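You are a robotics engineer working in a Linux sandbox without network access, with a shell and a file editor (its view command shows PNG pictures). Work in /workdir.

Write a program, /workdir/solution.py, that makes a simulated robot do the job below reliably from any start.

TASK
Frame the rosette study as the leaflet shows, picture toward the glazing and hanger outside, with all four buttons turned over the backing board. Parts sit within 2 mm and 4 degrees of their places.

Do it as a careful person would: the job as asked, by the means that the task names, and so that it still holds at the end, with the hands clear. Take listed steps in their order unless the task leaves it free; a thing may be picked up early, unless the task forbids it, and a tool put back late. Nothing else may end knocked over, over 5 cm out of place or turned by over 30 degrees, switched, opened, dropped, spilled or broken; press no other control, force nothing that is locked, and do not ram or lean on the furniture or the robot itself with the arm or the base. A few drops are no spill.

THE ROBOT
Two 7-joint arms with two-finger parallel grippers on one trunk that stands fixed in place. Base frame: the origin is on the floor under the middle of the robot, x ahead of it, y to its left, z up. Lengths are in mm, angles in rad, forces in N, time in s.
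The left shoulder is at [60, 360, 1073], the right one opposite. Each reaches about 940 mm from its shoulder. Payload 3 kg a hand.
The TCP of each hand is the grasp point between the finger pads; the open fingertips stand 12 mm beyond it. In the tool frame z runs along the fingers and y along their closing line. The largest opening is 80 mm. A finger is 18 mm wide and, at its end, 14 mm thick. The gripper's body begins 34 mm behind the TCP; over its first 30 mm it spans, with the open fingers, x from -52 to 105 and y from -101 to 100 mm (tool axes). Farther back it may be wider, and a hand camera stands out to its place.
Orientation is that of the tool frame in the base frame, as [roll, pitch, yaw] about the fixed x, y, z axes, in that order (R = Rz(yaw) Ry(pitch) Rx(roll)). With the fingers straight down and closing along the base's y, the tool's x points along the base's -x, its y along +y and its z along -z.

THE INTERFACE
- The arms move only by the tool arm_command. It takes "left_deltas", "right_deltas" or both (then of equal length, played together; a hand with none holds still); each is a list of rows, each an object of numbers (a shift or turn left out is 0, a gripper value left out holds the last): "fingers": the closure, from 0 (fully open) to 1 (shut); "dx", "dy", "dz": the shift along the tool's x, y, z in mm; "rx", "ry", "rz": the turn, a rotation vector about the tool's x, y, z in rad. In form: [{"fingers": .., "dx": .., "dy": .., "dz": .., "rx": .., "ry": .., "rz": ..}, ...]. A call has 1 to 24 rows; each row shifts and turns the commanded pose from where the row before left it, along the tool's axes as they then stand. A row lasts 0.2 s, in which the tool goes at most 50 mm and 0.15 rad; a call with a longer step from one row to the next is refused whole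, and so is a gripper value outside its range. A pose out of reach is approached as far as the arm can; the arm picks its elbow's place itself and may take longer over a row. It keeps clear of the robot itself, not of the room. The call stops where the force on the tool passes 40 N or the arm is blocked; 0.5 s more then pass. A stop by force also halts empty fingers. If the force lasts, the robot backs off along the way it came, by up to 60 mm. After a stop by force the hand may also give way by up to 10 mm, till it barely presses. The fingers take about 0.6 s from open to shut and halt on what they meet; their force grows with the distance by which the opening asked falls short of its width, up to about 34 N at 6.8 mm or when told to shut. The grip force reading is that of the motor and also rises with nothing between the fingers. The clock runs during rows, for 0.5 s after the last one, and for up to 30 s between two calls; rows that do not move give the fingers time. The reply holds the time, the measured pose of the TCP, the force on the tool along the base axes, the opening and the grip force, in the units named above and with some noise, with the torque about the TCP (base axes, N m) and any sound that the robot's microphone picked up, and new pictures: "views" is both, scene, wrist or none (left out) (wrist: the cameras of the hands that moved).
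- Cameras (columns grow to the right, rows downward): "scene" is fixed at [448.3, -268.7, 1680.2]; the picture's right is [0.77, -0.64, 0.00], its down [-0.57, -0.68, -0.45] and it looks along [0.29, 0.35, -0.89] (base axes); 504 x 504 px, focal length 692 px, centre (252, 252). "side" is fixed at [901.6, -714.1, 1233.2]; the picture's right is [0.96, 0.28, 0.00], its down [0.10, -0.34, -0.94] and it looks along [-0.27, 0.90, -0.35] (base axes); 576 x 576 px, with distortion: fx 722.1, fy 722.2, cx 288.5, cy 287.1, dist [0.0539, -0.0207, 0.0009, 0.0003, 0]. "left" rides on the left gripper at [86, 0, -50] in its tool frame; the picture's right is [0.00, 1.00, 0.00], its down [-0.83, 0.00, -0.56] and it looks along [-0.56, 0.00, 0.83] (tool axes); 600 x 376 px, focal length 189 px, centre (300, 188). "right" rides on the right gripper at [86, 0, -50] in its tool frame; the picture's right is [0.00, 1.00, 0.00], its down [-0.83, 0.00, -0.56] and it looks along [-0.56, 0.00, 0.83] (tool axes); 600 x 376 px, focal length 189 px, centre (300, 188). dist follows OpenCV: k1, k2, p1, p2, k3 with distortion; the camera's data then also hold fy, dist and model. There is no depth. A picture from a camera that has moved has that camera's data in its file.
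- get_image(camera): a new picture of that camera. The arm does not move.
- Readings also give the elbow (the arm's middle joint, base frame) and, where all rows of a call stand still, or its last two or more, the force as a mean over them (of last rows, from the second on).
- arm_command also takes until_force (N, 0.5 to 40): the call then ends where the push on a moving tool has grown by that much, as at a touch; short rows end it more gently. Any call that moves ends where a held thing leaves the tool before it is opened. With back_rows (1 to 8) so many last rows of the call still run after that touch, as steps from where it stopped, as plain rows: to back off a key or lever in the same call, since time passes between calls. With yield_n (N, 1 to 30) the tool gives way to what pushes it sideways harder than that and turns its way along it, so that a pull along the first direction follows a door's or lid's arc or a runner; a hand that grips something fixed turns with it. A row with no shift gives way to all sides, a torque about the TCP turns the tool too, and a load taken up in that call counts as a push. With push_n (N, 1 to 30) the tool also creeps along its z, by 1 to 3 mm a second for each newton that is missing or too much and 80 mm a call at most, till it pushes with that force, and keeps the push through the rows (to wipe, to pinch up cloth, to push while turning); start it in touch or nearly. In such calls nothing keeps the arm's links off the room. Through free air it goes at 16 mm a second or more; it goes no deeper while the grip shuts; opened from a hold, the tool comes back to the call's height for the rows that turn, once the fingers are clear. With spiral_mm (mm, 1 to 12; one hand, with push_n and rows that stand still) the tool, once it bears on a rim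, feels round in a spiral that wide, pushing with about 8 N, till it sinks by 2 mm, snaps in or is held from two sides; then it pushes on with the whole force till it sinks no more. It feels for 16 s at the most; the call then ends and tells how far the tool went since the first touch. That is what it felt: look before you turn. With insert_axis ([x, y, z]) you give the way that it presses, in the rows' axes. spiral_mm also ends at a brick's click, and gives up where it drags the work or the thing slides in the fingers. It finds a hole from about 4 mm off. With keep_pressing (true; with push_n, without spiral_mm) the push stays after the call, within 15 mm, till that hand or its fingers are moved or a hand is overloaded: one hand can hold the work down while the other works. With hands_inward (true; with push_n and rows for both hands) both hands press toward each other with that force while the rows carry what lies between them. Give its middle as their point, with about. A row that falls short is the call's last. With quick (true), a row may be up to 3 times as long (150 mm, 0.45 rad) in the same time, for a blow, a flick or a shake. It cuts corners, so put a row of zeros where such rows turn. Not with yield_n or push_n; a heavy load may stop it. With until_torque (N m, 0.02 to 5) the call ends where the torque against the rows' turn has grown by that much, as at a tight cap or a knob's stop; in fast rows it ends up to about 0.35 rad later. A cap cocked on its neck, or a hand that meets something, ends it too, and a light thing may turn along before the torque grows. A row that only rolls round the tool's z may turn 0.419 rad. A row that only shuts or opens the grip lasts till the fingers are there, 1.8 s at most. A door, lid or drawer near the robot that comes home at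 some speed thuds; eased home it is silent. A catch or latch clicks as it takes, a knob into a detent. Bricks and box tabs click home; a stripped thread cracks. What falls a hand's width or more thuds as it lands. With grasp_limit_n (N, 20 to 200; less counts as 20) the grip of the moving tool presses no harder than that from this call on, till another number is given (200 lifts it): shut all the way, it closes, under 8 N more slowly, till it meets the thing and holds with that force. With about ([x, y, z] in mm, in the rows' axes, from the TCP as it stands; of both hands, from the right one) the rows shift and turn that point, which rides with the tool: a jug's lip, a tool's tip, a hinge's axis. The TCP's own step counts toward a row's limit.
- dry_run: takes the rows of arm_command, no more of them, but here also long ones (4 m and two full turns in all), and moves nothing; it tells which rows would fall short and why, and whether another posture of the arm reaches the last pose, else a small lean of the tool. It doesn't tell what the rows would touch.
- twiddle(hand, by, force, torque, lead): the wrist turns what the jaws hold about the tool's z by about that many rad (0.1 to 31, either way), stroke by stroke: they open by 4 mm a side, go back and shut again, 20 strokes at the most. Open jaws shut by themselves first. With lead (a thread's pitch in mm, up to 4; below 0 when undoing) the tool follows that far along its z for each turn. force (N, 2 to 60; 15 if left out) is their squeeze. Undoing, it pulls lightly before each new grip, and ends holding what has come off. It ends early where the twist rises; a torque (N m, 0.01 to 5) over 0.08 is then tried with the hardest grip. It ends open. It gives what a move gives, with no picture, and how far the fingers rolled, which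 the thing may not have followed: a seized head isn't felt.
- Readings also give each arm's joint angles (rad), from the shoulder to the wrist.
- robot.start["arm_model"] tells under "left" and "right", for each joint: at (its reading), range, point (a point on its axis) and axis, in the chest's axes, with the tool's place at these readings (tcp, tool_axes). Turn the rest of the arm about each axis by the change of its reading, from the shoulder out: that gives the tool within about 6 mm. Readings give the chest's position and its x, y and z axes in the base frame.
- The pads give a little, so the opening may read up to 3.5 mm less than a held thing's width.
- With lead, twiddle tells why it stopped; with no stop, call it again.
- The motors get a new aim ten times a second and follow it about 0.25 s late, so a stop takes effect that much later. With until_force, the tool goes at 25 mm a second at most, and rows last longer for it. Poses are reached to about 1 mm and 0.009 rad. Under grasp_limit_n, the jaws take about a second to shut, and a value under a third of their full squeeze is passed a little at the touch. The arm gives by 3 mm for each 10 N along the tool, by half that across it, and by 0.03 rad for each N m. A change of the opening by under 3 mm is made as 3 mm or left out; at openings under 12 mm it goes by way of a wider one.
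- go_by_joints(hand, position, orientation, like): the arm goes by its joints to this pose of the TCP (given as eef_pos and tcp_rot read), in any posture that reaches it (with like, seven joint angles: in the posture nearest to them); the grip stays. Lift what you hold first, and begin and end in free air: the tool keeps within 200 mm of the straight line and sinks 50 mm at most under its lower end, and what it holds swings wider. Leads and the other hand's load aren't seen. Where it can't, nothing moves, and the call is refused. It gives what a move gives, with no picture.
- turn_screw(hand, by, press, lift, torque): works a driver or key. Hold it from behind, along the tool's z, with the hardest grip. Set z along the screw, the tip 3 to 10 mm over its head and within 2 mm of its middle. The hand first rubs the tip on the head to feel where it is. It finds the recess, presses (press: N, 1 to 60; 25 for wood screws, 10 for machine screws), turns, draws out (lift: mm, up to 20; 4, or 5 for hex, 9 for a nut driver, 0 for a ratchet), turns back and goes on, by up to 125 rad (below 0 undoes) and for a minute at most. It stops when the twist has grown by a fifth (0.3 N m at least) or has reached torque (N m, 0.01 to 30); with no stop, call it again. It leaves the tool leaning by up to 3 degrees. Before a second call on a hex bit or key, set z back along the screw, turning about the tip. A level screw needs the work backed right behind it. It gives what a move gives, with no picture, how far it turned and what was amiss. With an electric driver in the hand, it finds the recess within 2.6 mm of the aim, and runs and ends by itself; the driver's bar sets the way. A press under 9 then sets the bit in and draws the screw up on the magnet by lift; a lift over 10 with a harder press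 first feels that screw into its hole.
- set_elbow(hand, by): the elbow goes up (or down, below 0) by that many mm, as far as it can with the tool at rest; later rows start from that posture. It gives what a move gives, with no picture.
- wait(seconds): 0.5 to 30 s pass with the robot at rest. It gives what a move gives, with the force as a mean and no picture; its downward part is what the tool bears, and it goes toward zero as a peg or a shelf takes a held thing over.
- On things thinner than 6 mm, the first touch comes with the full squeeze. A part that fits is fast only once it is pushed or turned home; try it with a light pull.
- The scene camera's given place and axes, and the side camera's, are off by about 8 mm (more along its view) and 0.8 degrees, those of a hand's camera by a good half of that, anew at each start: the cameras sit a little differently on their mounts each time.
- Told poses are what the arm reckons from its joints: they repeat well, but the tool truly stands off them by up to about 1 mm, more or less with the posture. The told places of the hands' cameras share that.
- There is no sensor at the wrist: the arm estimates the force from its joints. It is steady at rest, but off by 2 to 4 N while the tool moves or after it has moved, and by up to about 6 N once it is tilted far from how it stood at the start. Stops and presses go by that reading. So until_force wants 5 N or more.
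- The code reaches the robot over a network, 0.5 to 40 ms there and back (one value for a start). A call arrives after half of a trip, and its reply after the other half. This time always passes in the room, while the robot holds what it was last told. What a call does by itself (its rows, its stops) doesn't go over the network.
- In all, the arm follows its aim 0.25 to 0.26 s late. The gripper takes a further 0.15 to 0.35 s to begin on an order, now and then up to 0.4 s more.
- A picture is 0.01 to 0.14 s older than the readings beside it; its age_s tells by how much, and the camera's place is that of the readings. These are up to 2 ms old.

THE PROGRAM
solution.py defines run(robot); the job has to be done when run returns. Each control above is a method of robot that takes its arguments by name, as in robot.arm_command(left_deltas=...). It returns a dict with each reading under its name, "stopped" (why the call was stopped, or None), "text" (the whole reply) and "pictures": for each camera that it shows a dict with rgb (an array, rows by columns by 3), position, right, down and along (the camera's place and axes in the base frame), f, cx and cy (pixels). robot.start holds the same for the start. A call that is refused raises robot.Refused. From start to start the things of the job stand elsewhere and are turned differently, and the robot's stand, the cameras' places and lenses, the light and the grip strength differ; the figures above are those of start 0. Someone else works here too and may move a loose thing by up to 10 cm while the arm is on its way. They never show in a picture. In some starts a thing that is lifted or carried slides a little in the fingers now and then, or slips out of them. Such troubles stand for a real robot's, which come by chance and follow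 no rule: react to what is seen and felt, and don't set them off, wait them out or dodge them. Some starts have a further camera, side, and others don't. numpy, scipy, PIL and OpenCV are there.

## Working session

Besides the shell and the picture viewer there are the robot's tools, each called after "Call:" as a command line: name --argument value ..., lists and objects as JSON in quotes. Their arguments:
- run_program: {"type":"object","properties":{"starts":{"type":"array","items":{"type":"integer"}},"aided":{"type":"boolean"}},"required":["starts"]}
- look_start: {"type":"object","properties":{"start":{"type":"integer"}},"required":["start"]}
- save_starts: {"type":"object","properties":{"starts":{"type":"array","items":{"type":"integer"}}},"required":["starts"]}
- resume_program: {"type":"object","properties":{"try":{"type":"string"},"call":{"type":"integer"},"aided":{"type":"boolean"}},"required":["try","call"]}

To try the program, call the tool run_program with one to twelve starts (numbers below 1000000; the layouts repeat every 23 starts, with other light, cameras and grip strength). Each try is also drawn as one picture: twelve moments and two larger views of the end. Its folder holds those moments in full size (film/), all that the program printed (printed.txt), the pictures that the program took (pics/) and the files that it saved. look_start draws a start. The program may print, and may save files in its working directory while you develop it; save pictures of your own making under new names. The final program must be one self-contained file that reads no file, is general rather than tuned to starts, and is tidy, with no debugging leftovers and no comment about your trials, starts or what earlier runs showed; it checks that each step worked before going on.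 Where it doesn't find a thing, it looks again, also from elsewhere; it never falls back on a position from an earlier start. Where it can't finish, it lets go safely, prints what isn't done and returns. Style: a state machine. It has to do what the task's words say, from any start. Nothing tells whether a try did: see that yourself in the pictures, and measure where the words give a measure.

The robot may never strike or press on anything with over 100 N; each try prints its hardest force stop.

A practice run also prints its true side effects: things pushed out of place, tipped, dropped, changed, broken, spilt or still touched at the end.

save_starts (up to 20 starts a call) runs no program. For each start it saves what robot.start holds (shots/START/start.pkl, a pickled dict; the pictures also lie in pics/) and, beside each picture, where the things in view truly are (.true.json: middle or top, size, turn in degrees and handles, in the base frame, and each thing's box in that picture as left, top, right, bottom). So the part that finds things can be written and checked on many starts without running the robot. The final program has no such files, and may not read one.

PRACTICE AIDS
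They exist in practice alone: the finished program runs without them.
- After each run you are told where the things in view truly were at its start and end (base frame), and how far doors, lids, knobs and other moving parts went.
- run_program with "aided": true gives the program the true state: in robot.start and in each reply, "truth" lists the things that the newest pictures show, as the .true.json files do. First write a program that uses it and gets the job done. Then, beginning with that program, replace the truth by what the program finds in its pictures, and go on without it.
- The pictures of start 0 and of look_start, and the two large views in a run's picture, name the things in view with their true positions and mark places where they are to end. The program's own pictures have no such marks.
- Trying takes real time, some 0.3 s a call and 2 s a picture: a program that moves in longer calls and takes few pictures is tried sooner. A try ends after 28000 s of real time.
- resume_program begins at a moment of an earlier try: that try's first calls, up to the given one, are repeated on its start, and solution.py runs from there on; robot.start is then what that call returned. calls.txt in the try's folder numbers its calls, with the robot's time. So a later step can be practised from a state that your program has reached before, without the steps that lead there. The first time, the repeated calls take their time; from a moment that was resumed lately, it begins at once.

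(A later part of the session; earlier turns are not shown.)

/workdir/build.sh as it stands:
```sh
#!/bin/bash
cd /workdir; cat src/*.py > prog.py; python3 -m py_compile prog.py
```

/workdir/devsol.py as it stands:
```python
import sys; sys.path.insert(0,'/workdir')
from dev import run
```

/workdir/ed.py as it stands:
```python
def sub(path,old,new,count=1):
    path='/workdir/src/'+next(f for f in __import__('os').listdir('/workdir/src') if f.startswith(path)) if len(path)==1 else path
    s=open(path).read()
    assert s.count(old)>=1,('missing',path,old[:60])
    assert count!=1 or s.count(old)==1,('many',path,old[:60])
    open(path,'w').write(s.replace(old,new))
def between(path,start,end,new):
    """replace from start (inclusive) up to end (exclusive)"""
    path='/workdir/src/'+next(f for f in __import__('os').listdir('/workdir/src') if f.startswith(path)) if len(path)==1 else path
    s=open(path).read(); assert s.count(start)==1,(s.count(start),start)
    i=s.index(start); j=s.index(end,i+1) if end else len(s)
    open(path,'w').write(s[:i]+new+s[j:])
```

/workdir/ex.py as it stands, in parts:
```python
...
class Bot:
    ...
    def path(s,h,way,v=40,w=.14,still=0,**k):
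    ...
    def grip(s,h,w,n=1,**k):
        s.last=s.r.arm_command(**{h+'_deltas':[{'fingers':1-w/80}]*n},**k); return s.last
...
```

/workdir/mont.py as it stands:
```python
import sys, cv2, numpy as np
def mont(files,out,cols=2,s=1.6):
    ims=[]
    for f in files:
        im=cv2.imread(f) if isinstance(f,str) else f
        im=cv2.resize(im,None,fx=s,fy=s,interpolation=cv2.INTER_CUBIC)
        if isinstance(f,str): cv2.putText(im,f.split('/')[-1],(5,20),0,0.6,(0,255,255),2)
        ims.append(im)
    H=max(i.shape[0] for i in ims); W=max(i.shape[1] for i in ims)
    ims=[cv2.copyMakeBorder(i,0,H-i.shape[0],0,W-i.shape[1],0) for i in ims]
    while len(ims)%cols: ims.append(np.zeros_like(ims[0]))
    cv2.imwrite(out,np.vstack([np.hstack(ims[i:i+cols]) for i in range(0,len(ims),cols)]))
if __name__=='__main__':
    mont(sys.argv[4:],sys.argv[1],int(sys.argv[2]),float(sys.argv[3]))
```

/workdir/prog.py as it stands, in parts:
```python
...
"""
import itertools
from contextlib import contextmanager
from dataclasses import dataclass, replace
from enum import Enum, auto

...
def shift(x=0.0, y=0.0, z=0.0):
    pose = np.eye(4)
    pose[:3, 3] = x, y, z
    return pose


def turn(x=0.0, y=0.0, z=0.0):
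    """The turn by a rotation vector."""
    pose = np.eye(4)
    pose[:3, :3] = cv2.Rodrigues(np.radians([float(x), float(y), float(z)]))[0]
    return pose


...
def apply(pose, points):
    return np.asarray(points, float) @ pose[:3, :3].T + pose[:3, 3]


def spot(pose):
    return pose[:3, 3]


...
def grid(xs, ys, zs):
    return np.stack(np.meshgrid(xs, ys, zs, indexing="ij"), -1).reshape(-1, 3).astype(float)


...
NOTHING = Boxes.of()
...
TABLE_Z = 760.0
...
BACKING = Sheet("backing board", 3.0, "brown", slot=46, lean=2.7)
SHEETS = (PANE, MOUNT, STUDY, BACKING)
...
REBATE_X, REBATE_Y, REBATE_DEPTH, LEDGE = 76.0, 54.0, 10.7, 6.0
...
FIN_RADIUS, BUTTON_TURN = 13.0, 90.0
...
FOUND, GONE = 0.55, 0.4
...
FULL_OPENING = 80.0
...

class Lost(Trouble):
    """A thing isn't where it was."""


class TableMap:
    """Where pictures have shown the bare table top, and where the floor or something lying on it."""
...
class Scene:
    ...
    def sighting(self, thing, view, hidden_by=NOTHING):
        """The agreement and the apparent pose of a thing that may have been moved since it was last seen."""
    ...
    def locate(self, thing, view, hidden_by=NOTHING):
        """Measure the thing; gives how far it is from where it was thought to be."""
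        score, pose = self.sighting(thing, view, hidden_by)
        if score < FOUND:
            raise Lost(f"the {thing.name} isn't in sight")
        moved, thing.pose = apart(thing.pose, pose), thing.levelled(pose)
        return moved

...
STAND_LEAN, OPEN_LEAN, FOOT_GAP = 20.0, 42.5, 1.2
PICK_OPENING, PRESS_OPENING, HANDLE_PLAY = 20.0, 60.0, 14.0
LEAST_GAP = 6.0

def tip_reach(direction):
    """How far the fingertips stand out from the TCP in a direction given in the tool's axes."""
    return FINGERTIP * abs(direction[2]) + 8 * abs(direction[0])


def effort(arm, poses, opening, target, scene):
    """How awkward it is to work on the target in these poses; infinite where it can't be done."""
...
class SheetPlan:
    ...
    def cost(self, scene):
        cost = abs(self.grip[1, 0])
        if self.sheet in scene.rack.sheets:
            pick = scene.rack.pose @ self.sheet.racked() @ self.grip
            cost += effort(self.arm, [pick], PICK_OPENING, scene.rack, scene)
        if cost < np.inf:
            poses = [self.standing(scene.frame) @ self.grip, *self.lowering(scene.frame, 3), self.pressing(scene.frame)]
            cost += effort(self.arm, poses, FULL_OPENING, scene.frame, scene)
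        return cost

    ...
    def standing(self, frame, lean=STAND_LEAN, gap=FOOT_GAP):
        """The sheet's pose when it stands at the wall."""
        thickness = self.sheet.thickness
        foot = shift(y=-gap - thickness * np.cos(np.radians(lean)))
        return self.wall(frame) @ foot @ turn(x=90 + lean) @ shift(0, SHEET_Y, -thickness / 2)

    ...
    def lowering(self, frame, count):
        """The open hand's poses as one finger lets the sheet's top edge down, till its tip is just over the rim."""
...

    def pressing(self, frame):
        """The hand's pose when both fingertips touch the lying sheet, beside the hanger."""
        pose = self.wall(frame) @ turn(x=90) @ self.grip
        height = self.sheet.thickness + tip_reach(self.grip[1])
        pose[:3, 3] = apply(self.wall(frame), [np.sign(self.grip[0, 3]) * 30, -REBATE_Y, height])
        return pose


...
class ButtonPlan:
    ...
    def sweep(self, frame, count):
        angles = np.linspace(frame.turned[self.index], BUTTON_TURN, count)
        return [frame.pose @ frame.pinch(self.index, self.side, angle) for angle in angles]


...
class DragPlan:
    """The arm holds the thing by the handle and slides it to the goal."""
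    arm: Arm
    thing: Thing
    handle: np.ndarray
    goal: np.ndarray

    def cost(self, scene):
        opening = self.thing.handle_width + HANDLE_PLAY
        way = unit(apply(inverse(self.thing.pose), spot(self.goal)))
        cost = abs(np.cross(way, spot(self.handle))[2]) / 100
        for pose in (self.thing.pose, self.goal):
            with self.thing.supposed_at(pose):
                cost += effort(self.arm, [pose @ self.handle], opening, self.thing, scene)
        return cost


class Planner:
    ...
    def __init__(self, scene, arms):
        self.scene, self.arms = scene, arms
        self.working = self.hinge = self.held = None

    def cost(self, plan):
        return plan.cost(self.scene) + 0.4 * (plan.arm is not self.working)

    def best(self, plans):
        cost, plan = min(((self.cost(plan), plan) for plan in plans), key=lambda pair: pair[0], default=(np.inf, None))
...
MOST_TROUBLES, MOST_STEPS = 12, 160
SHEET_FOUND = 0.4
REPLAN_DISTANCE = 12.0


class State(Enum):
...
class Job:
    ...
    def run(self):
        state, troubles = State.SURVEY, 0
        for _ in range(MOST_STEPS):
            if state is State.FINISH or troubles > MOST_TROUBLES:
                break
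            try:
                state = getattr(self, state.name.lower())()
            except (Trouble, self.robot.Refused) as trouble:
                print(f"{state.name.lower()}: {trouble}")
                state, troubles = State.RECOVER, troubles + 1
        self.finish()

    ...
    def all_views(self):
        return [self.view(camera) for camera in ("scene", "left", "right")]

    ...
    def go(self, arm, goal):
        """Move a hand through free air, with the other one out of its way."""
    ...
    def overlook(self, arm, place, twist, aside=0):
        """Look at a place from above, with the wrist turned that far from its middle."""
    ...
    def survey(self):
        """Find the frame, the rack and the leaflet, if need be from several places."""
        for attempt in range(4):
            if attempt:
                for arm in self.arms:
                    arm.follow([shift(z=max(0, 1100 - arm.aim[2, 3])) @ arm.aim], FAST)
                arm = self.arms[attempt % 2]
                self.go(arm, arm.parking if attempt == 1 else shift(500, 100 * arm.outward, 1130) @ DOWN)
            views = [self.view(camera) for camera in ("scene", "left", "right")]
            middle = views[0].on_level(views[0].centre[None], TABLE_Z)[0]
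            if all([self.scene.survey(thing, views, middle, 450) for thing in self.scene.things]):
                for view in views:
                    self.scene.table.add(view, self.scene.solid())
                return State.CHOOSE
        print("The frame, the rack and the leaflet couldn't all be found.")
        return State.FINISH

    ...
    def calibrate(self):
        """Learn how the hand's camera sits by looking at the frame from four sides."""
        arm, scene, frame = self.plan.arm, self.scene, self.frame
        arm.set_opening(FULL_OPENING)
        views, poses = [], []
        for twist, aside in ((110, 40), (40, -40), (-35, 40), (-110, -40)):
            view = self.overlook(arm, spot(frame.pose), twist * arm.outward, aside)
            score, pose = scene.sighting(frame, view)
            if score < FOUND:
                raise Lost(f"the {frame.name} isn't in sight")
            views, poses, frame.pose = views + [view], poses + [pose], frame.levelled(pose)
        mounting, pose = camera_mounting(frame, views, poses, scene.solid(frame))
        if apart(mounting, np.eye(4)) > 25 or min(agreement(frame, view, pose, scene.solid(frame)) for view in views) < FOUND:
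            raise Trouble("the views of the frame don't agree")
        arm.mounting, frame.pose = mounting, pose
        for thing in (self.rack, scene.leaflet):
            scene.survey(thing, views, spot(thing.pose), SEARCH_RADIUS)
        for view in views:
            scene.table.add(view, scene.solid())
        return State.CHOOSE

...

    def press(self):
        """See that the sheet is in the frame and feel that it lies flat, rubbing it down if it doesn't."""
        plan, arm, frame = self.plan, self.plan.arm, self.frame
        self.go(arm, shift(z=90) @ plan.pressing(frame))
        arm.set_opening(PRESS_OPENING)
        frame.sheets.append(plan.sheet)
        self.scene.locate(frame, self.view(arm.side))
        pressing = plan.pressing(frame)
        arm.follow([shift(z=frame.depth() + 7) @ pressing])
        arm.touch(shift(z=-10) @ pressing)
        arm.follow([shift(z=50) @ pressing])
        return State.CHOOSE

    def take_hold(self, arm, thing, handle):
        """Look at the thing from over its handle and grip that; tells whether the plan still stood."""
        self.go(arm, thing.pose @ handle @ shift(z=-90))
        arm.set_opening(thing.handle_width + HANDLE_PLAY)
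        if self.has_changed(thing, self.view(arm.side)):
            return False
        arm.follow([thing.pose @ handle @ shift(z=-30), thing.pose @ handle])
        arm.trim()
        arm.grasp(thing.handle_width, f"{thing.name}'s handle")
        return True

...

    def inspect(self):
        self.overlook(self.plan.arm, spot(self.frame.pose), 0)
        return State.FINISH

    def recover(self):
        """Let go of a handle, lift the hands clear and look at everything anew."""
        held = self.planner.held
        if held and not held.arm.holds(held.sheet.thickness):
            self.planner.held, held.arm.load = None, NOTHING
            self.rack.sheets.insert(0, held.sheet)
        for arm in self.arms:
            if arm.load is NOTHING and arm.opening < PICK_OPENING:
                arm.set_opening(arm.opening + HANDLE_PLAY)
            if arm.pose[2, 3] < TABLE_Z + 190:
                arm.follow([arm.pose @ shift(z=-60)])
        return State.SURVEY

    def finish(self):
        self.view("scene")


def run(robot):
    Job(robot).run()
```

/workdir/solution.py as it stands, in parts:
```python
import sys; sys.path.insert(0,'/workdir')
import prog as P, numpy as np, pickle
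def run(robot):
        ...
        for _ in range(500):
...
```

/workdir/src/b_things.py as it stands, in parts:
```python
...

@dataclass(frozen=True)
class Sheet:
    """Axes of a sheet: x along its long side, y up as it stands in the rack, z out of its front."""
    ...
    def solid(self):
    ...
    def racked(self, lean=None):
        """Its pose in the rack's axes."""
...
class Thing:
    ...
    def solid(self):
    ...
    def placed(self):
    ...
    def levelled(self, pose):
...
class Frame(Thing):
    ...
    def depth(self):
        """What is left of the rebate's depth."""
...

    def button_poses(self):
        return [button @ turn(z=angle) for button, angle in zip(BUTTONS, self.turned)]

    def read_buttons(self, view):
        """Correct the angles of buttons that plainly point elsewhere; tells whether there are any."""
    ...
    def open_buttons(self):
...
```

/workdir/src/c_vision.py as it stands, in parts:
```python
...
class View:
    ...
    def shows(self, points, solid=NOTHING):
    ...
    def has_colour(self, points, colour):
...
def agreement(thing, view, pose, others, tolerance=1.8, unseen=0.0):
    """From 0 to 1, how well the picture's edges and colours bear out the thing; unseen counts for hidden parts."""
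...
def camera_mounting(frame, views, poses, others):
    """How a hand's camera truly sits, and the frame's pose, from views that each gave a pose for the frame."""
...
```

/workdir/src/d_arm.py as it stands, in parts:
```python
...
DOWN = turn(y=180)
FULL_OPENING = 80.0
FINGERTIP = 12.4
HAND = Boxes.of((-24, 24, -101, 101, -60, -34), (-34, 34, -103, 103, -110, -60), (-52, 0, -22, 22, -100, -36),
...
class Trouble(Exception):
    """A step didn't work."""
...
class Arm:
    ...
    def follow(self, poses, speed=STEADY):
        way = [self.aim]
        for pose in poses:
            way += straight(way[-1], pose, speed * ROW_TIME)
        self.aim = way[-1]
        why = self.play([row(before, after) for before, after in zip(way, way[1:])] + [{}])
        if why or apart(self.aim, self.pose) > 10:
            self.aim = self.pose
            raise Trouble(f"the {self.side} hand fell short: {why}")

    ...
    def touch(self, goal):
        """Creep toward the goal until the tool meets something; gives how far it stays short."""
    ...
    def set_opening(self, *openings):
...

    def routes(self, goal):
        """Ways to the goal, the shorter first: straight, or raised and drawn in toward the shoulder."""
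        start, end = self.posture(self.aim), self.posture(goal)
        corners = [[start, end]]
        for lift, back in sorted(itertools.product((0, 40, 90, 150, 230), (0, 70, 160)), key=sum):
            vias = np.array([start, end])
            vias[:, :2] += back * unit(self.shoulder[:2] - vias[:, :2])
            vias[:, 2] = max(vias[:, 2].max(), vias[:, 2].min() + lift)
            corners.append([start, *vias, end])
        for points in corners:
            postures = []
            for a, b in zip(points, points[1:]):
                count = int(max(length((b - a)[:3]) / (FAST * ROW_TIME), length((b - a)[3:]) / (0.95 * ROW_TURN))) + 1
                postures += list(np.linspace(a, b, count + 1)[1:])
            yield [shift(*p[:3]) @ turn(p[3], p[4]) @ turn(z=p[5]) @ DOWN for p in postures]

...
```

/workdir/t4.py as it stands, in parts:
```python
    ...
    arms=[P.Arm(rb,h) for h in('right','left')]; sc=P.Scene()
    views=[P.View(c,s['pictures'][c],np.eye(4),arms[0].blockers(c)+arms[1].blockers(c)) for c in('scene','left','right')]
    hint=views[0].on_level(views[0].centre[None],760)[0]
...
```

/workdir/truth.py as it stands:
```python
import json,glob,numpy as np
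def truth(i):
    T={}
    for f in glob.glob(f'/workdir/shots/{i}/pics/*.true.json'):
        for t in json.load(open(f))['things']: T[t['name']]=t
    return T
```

```bash
cd /workdir && cat > /tmp/e1.py <<'EOF'
import sys; sys.path.insert(0,'/workdir')
from ed import *
sub('a','''import itertools
from contextlib import contextmanager
from dataclasses import dataclass, replace''','''import itertools
from collections import Counter
from contextlib import contextmanager, suppress
from dataclasses import dataclass, field, replace''')
sub('f','''            poses = [self.standing(scene.frame) @ self.grip, *self.lowering(scene.frame, 3), self.pressing(scene.frame)]
            cost += effort(self.arm, poses, FULL_OPENING, scene.frame, scene)''','''            frame = scene.frame
            poses = [self.standing(frame) @ self.grip, *self.lowering(frame, 3), *self.pressings(frame)]
            cost += effort(self.arm, poses, FULL_OPENING, frame, scene)''')
between('f','    def pressing(self, frame):','@dataclass\nclass ButtonPlan','''    def pressings(self, frame):
        """The hand's poses when both fingertips touch the lying sheet, at one end and at the other."""
        wall, height = self.wall(frame), self.sheet.thickness + tip_reach(self.grip[1])
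        return [wall @ shift(side * self.grip[0, 3], -REBATE_Y, height) @ turn(x=90) @ shift(*-spot(self.grip))
                @ self.grip for side in (1, -1)]


''')
sub('f','    goal: np.ndarray\n','    goal: np.ndarray = field(repr=False)\n')
sub('f','''        self.working = self.hinge = self.held = None

    def cost(self, plan):
        return plan.cost(self.scene) + 0.4 * (plan.arm is not self.working)
''','''        self.working = self.hinge = self.held = None
        self.failures = Counter()

    def cost(self, plan):
        return plan.cost(self.scene) + 0.4 * (plan.arm is not self.working) + 0.3 * self.failures[repr(plan)] ** 2
''')
sub('g','''                state, troubles = State.RECOVER, troubles + 1
''','''                self.planner.failures[repr(self.plan)] += 1
                state = State.RECOVER
''')
sub('g','''        state, troubles = State.SURVEY, 0
''','''        state = State.SURVEY
''')
sub('g','troubles > MOST_TROUBLES','sum(self.planner.failures.values()) > MOST_TROUBLES')
sub('g','''            views = [self.view(camera) for camera in ("scene", "left", "right")]
            middle''','''            views = self.all_views()
            middle''')
between('g','''        views, poses = [], []
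''','''        arm.mounting, frame.pose = mounting, pose''','''        sightings, others = [], scene.solid(frame)
        for twist, aside in ((110, 40), (40, -40), (-35, 40), (-110, -40)):
            view = self.overlook(arm, spot(frame.pose), twist * arm.outward, aside)
            score, pose = scene.sighting(frame, view)
            if score > FOUND:
                sightings.append((score, view, pose))
                frame.pose = frame.levelled(pose)
        if len(sightings) < 3:
            raise Trouble(f"the {frame.name} isn't in sight")
        _, views, poses = zip(*sightings)
        mounting, pose = camera_mounting(frame, views, poses, others)
        if any(agreement(frame, view, pose, others) < score - 0.15 for score, view, _ in sightings):
            raise Trouble("the views of the frame don't agree")
''')
between('g','    def press(self):','    def take_hold','''    def press(self):
        """See that the sheet is in the frame, and feel that both of its ends lie flat."""
        plan, arm, frame = self.plan, self.plan.arm, self.frame
        self.go(arm, shift(z=90) @ plan.pressings(frame)[0])
        arm.set_opening(PRESS_OPENING)
        frame.sheets.append(plan.sheet)
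        view = self.view(arm.side)
        self.scene.locate(frame, view)
        if not frame.shows_top_sheet(view):
            raise Trouble(f"the {plan.sheet.name} doesn't show in the frame")
        for pressing in plan.pressings(frame):
            over = shift(z=frame.depth() + 7) @ pressing
            arm.follow([over])
            proud = arm.touch(shift(z=-10) @ pressing) - 10
            arm.follow([over])
            if proud > MOST_PROUD:
                raise Trouble(f"the {plan.sheet.name} doesn't lie flat")
        arm.follow([shift(z=40) @ arm.aim])
        return State.CHOOSE

''')
sub('g','SHEET_FOUND = 0.4\n','SHEET_FOUND = 0.4\nMOST_PROUD = 2.3\n')
sub('b','''    def button_poses(self):
''','''    def shows_top_sheet(self, view):
        """Whether the rebate has the colour of the sheet that went in last."""
        points = apply(self.pose, grid(range(-60, 61, 12), (-44, 44), [-self.depth()]))
        right = view.has_colour(points[view.shows(points, self.placed())], self.sheets[-1].colour)
        return right.sum() > 0.7 * len(right)

    def button_poses(self):
''')
sub('e','''class Lost(Trouble):
    """A thing isn't where it was."""


''','')
sub('e','raise Lost(','raise Trouble(')
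between('g','    def inspect(self):','    def recover','''    def inspect(self):
        """See that the backing board is in the frame, with each button over it."""
        frame = self.frame
        view = self.overlook(self.plan.arm, spot(frame.pose), 0)
        self.scene.locate(frame, view)
        if not frame.shows_top_sheet(view):
            raise Trouble(f"the {BACKING.name} doesn't show in the frame")
        return State.CHOOSE if frame.read_buttons(view) else State.FINISH

''')
between('g','    def finish(self):','def run(robot):\n    Job','''    def finish(self):
        """Put down what is held, take the hands away, and tell what isn't done."""
        if held := self.planner.held:
            with suppress(Trouble):
                self.go(held.arm, self.rack.pose @ held.sheet.racked() @ shift(y=40) @ held.grip)
            held.arm.touch(shift(z=TABLE_Z - held.arm.aim[2, 3]) @ held.arm.aim)
            held.arm.load = NOTHING
        for arm in self.arms:
            with suppress(Trouble):
                arm.withdraw()
        for sheet in SHEETS[len(self.frame.sheets):]:
            print(f"Not done: the {sheet.name} isn't in the frame.")
        if self.frame.open_buttons():
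            print(f"Not done: {len(self.frame.open_buttons())} of the buttons aren't turned.")


''')
sub('g','''        for arm in self.arms:
            if arm.load is NOTHING and arm.opening < PICK_OPENING:
                arm.set_opening(arm.opening + HANDLE_PLAY)
            if arm.pose[2, 3] < TABLE_Z + 190:
                arm.follow([arm.pose @ shift(z=-60)])
''','''        for arm in self.arms:
            arm.withdraw()
''')
sub('d','''    def routes(self, goal):''','''    def withdraw(self):
        """Let go of anything but a load, and back away from the table."""
        if self.load is NOTHING and self.opening < PICK_OPENING:
            self.set_opening(self.opening + HANDLE_PLAY)
        if self.pose[2, 3] < TABLE_Z + 190:
            self.follow([self.pose @ shift(z=-60)])

    def routes(self, goal):''')
sub('d','FULL_OPENING = 80.0\n','FULL_OPENING, PRESS_OPENING, PICK_OPENING, HANDLE_PLAY = 80.0, 60.0, 20.0, 14.0\n')
sub('f','PICK_OPENING, PRESS_OPENING, HANDLE_PLAY = 20.0, 60.0, 14.0\n','')
sub('f','np.linspace(frame.turned[self.index], BUTTON_TURN, count)','np.linspace(frame.turned[self.index], BUTTON_TURN + 0.7, count)')
sub('/workdir/t4.py','np.eye(4),arms[0]','None,arms[0]')
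EOF
python3 /tmp/e1.py && ./build.sh && nproc && (for g in "0 1 2 3 4 5" "6 7 8 9 10 11" "12 13 14 15 16 17" "18 19 20 21 22"; do python3 t4.py $g > /tmp/t4_${g%% *}.txt 2>&1 & done; wait; cat /tmp/t4_{0,6,12,18}.txt)
```

```text
2
0 3 2 19 l-g-15h0(1.0) DRAG  rack r [-28.  28.] h[-40. -72.] t30(0.7) l-g-15h0(0.7) l-g-15h0(0.9) l-g-15h0(1.2) lB1(0.0) lB2(0.1) lB3(0.3) DRAG frame l [-16. -58.] h[ 0. 53.] t0(0.4) lB0(0.0) DRAG  rack r [ 28. -28.] h[ 40. -44.] t30(0.6) 9s
1 7 6 5 l-g0h0(0.2) l-g-15h0(0.3) l-g-15h0(0.3) l-g-15h0(0.4) lB2(0.0) lB3(0.2) DRAG frame l [-19.  -5.] h[ -0. -53.] t0(0.3) lB1(0.2) lB0(0.3) 2s
2 15 10 25 r-g0h1(0.0) r-g0h1(0.1) r-g0h1(0.1) r-g0h1(0.3) rB2(0.0) rB3(0.3) rB0(0.3) DRAG frame r [-14. -14.] h[ -0. -53.] t0(0.1) rB1(0.5) 2s
3 12 10 8 r-g-15h1(0.5) r-g-15h1(0.6) r-g-15h1(0.9) DRAG  rack r [-10. -17.] h[ 40. -72.] t30(0.5) r-g-15h1(1.1) rB3(0.0) rB0(0.1) rB1(1.0) DRAG frame r [-28. -28.] h[75.  0.] t0(0.1) rB2(0.6) DRAG  rack r [10. 17.] h[ 40. -72.] t30(0.5) 4s
4 12 12 13 r+g15h1(1.0) DRAG  rack r [-100.    0.] h[-40. -73.] t15(0.4) r-g0h1(1.0) r-g0h1(0.9) r+g15h1(1.2) rB0(0.0) rB1(0.3) lB3(0.6) DRAG frame l [-35.  20.] h[75.  0.] t0(0.3) lB2(0.3) DRAG  rack r [100.   0.] h[-40. -72.] t30(0.1) 11s
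5 3 5 16 r+g0h0(0.0) r+g0h0(0.0) r+g0h0(0.0) r+g0h0(0.0) rB3(0.0) rB0(0.2) rB1(0.4) DRAG frame r [-19.  -5.] h[75.  0.] t0(0.2) rB2(0.5) 1s
6 4 4 12 r-g0h0(0.1) r-g0h0(0.2) r-g-15h0(0.3) r-g-15h0(0.5) rB2(0.0) rB1(0.0) rB0(0.2) lB3(0.5) 1s
7 6 9 3 r-g0h1(0.2) r-g0h1(0.6) r-g0h1(1.0) DRAG  rack r [-35. -20.] h[-40. -73.] t15(0.2) r-g0h1(0.9) rB0(0.0) rB1(0.1) rB2(0.2) rB3(1.1) DRAG  rack r [35. 20.] h[-40. -73.] t15(0.2) 6s
8 1 2 9 DRAG frame r [-10.  17.] h[-13.  66.] t0(0.2) r-g-15h0(0.3) r-g-15h0(0.3) r-g-15h0(0.3) r-g-15h0(0.5) rB1(0.0) rB2(0.3) DRAG frame r [-39. -10.] h[-75.   0.] t0(0.2) rB3(0.0) rB0(0.5) 49s
9 15 15 l-g-15h0(0.3) l-g-15h0(0.6) l-g-15h0(0.9) DRAG  rack l [-17.  10.] h[-40. -44.] t30(0.1) l-g-15h0(1.1) lB3(0.0) lB2(0.3) lB1(0.6) DRAG frame l [-35.  20.] h[ -0. -53.] t0(0.2) lB0(0.2) DRAG  rack l [ 17. -10.] h[-40. -44.] t30(0.1) 3s
10 4 2 4 r+g0h0(0.0) r+g0h0(0.0) r+g0h0(0.0) r+g0h0(0.0) rB0(0.0) rB2(0.0) rB3(0.1) DRAG frame r [-35.  20.] h[ -0. -53.] t0(0.2) rB1(0.1) 1s
11 2 2 5 r+g0h0(0.0) r+g0h0(0.0) r+g0h0(0.0) r+g0h0(0.0) rB1(0.0) rB3(0.0) rB0(0.2) DRAG frame r [-40.   0.] h[75.  0.] t0(0.2) rB2(0.6) 1s
12 8 11 7 r-g0h0(0.7) r-g0h0(1.4) DRAG  rack r [-80.   0.] h[ 40. -44.] t30(0.6) r-g0h0(0.8) r-g0h0(1.2) rB2(0.0) rB3(0.3) DRAG frame r [-39. -10.] h[ -0. -53.] t0(0.2) rB0(0.3) rB1(0.4) DRAG  rack r [80.  0.] h[-40. -44.] t30(0.2) 14s
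13 7 20 14 r-g-15h1(0.5) r-g-15h1(0.9) r-g-15h1(1.2) l-g-15h1(1.4) lB3(0.0) lB0(0.4) lB1(0.7) DRAG frame l [-39. -10.] h[ 0. 53.] t0(0.4) lB2(0.4) 1s
14 12 12 13 r-g-15h0(0.9) r-g-15h0(1.0) r-g-15h0(1.1) r-g-15h0(0.8) rB1(0.0) rB2(0.0) DRAG frame r [-60.   0.] h[ 0. 53.] t0(0.3) rB3(0.0) rB0(0.3) 2s
15 4 14 4 l-g-15h0(0.5) l-g-15h0(0.9) DRAG  rack l [-39.  10.] h[-40. -72.] t30(0.0) l-g-15h0(0.6) l-g-15h0(1.1) lB1(0.0) lB3(0.0) lB2(0.0) DRAG frame l [-20. -35.] h[-75.   0.] t0(0.3) lB0(0.1) DRAG  rack l [ 39. -10.] h[-40. -72.] t30(0.0) 11s
16 13 13 26 l-g0h0(0.0) l-g0h0(0.0) l-g0h0(0.0) l-g0h0(0.0) lB3(0.0) lB0(0.0) lB1(0.0) lB2(0.1) 1s
17 2 3 2 l-g-15h1(0.4) l-g-15h1(0.6) l-g-15h1(0.8) l-g-15h1(1.1) lB1(0.0) lB2(0.0) lB0(0.1) lB3(0.5) 0s
18 21 22 19 r-g0h1(0.0) r-g0h1(0.0) r-g0h1(0.1) r-g0h1(0.2) rB0(0.0) rB1(0.0) DRAG frame r [-58. -16.] h[ 0. 53.] t0(0.4) rB2(0.0) rB3(0.1) 2s
19 7 3 9 r-g0h1(0.0) r-g0h1(0.0) r-g0h1(0.0) r-g0h1(0.0) rB0(0.0) rB2(0.0) rB3(0.3) DRAG frame r [-35.  20.] h[-75.   0.] t0(0.7) rB1(0.2) 2s
20 17 3 8 r-g-15h1(0.7) r-g-15h1(1.1) r-g-15h1(1.5) DRAG  rack r [-35. -20.] h[-40. -72.] t30(0.1) r-g-15h1(1.3) rB0(0.0) rB2(0.1) rB3(0.2) DRAG frame r [-35. -20.] h[ -0. -53.] t0(0.1) rB1(0.2) DRAG  rack r [35. 20.] h[-40. -72.] t30(0.1) 3s
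21 1 14 1 l-g-15h1(0.5) l-g-15h1(0.9) l-g-15h1(1.2) DRAG  rack l [-19.   5.] h[-40. -72.] t30(0.6) l-g-15h1(1.2) lB0(0.0) lB1(0.2) lB2(0.7) lB3(0.7) DRAG  rack l [19. -5.] h[-40. -72.] t30(0.6) 3s
22 5 11 8 l-g-15h0(1.3) DRAG frame l [-52. -30.] h[ 13. -66.] t0(0.4) r+g-15h0(0.9) r+g-15h0(1.0) r+g-15h0(1.3) rB0(0.1) rB3(0.4) lB1(0.3) lB2(0.3) 13s
```

```bash
cd /workdir && cp devsol.py solution.py
```

```text
(no output)
```

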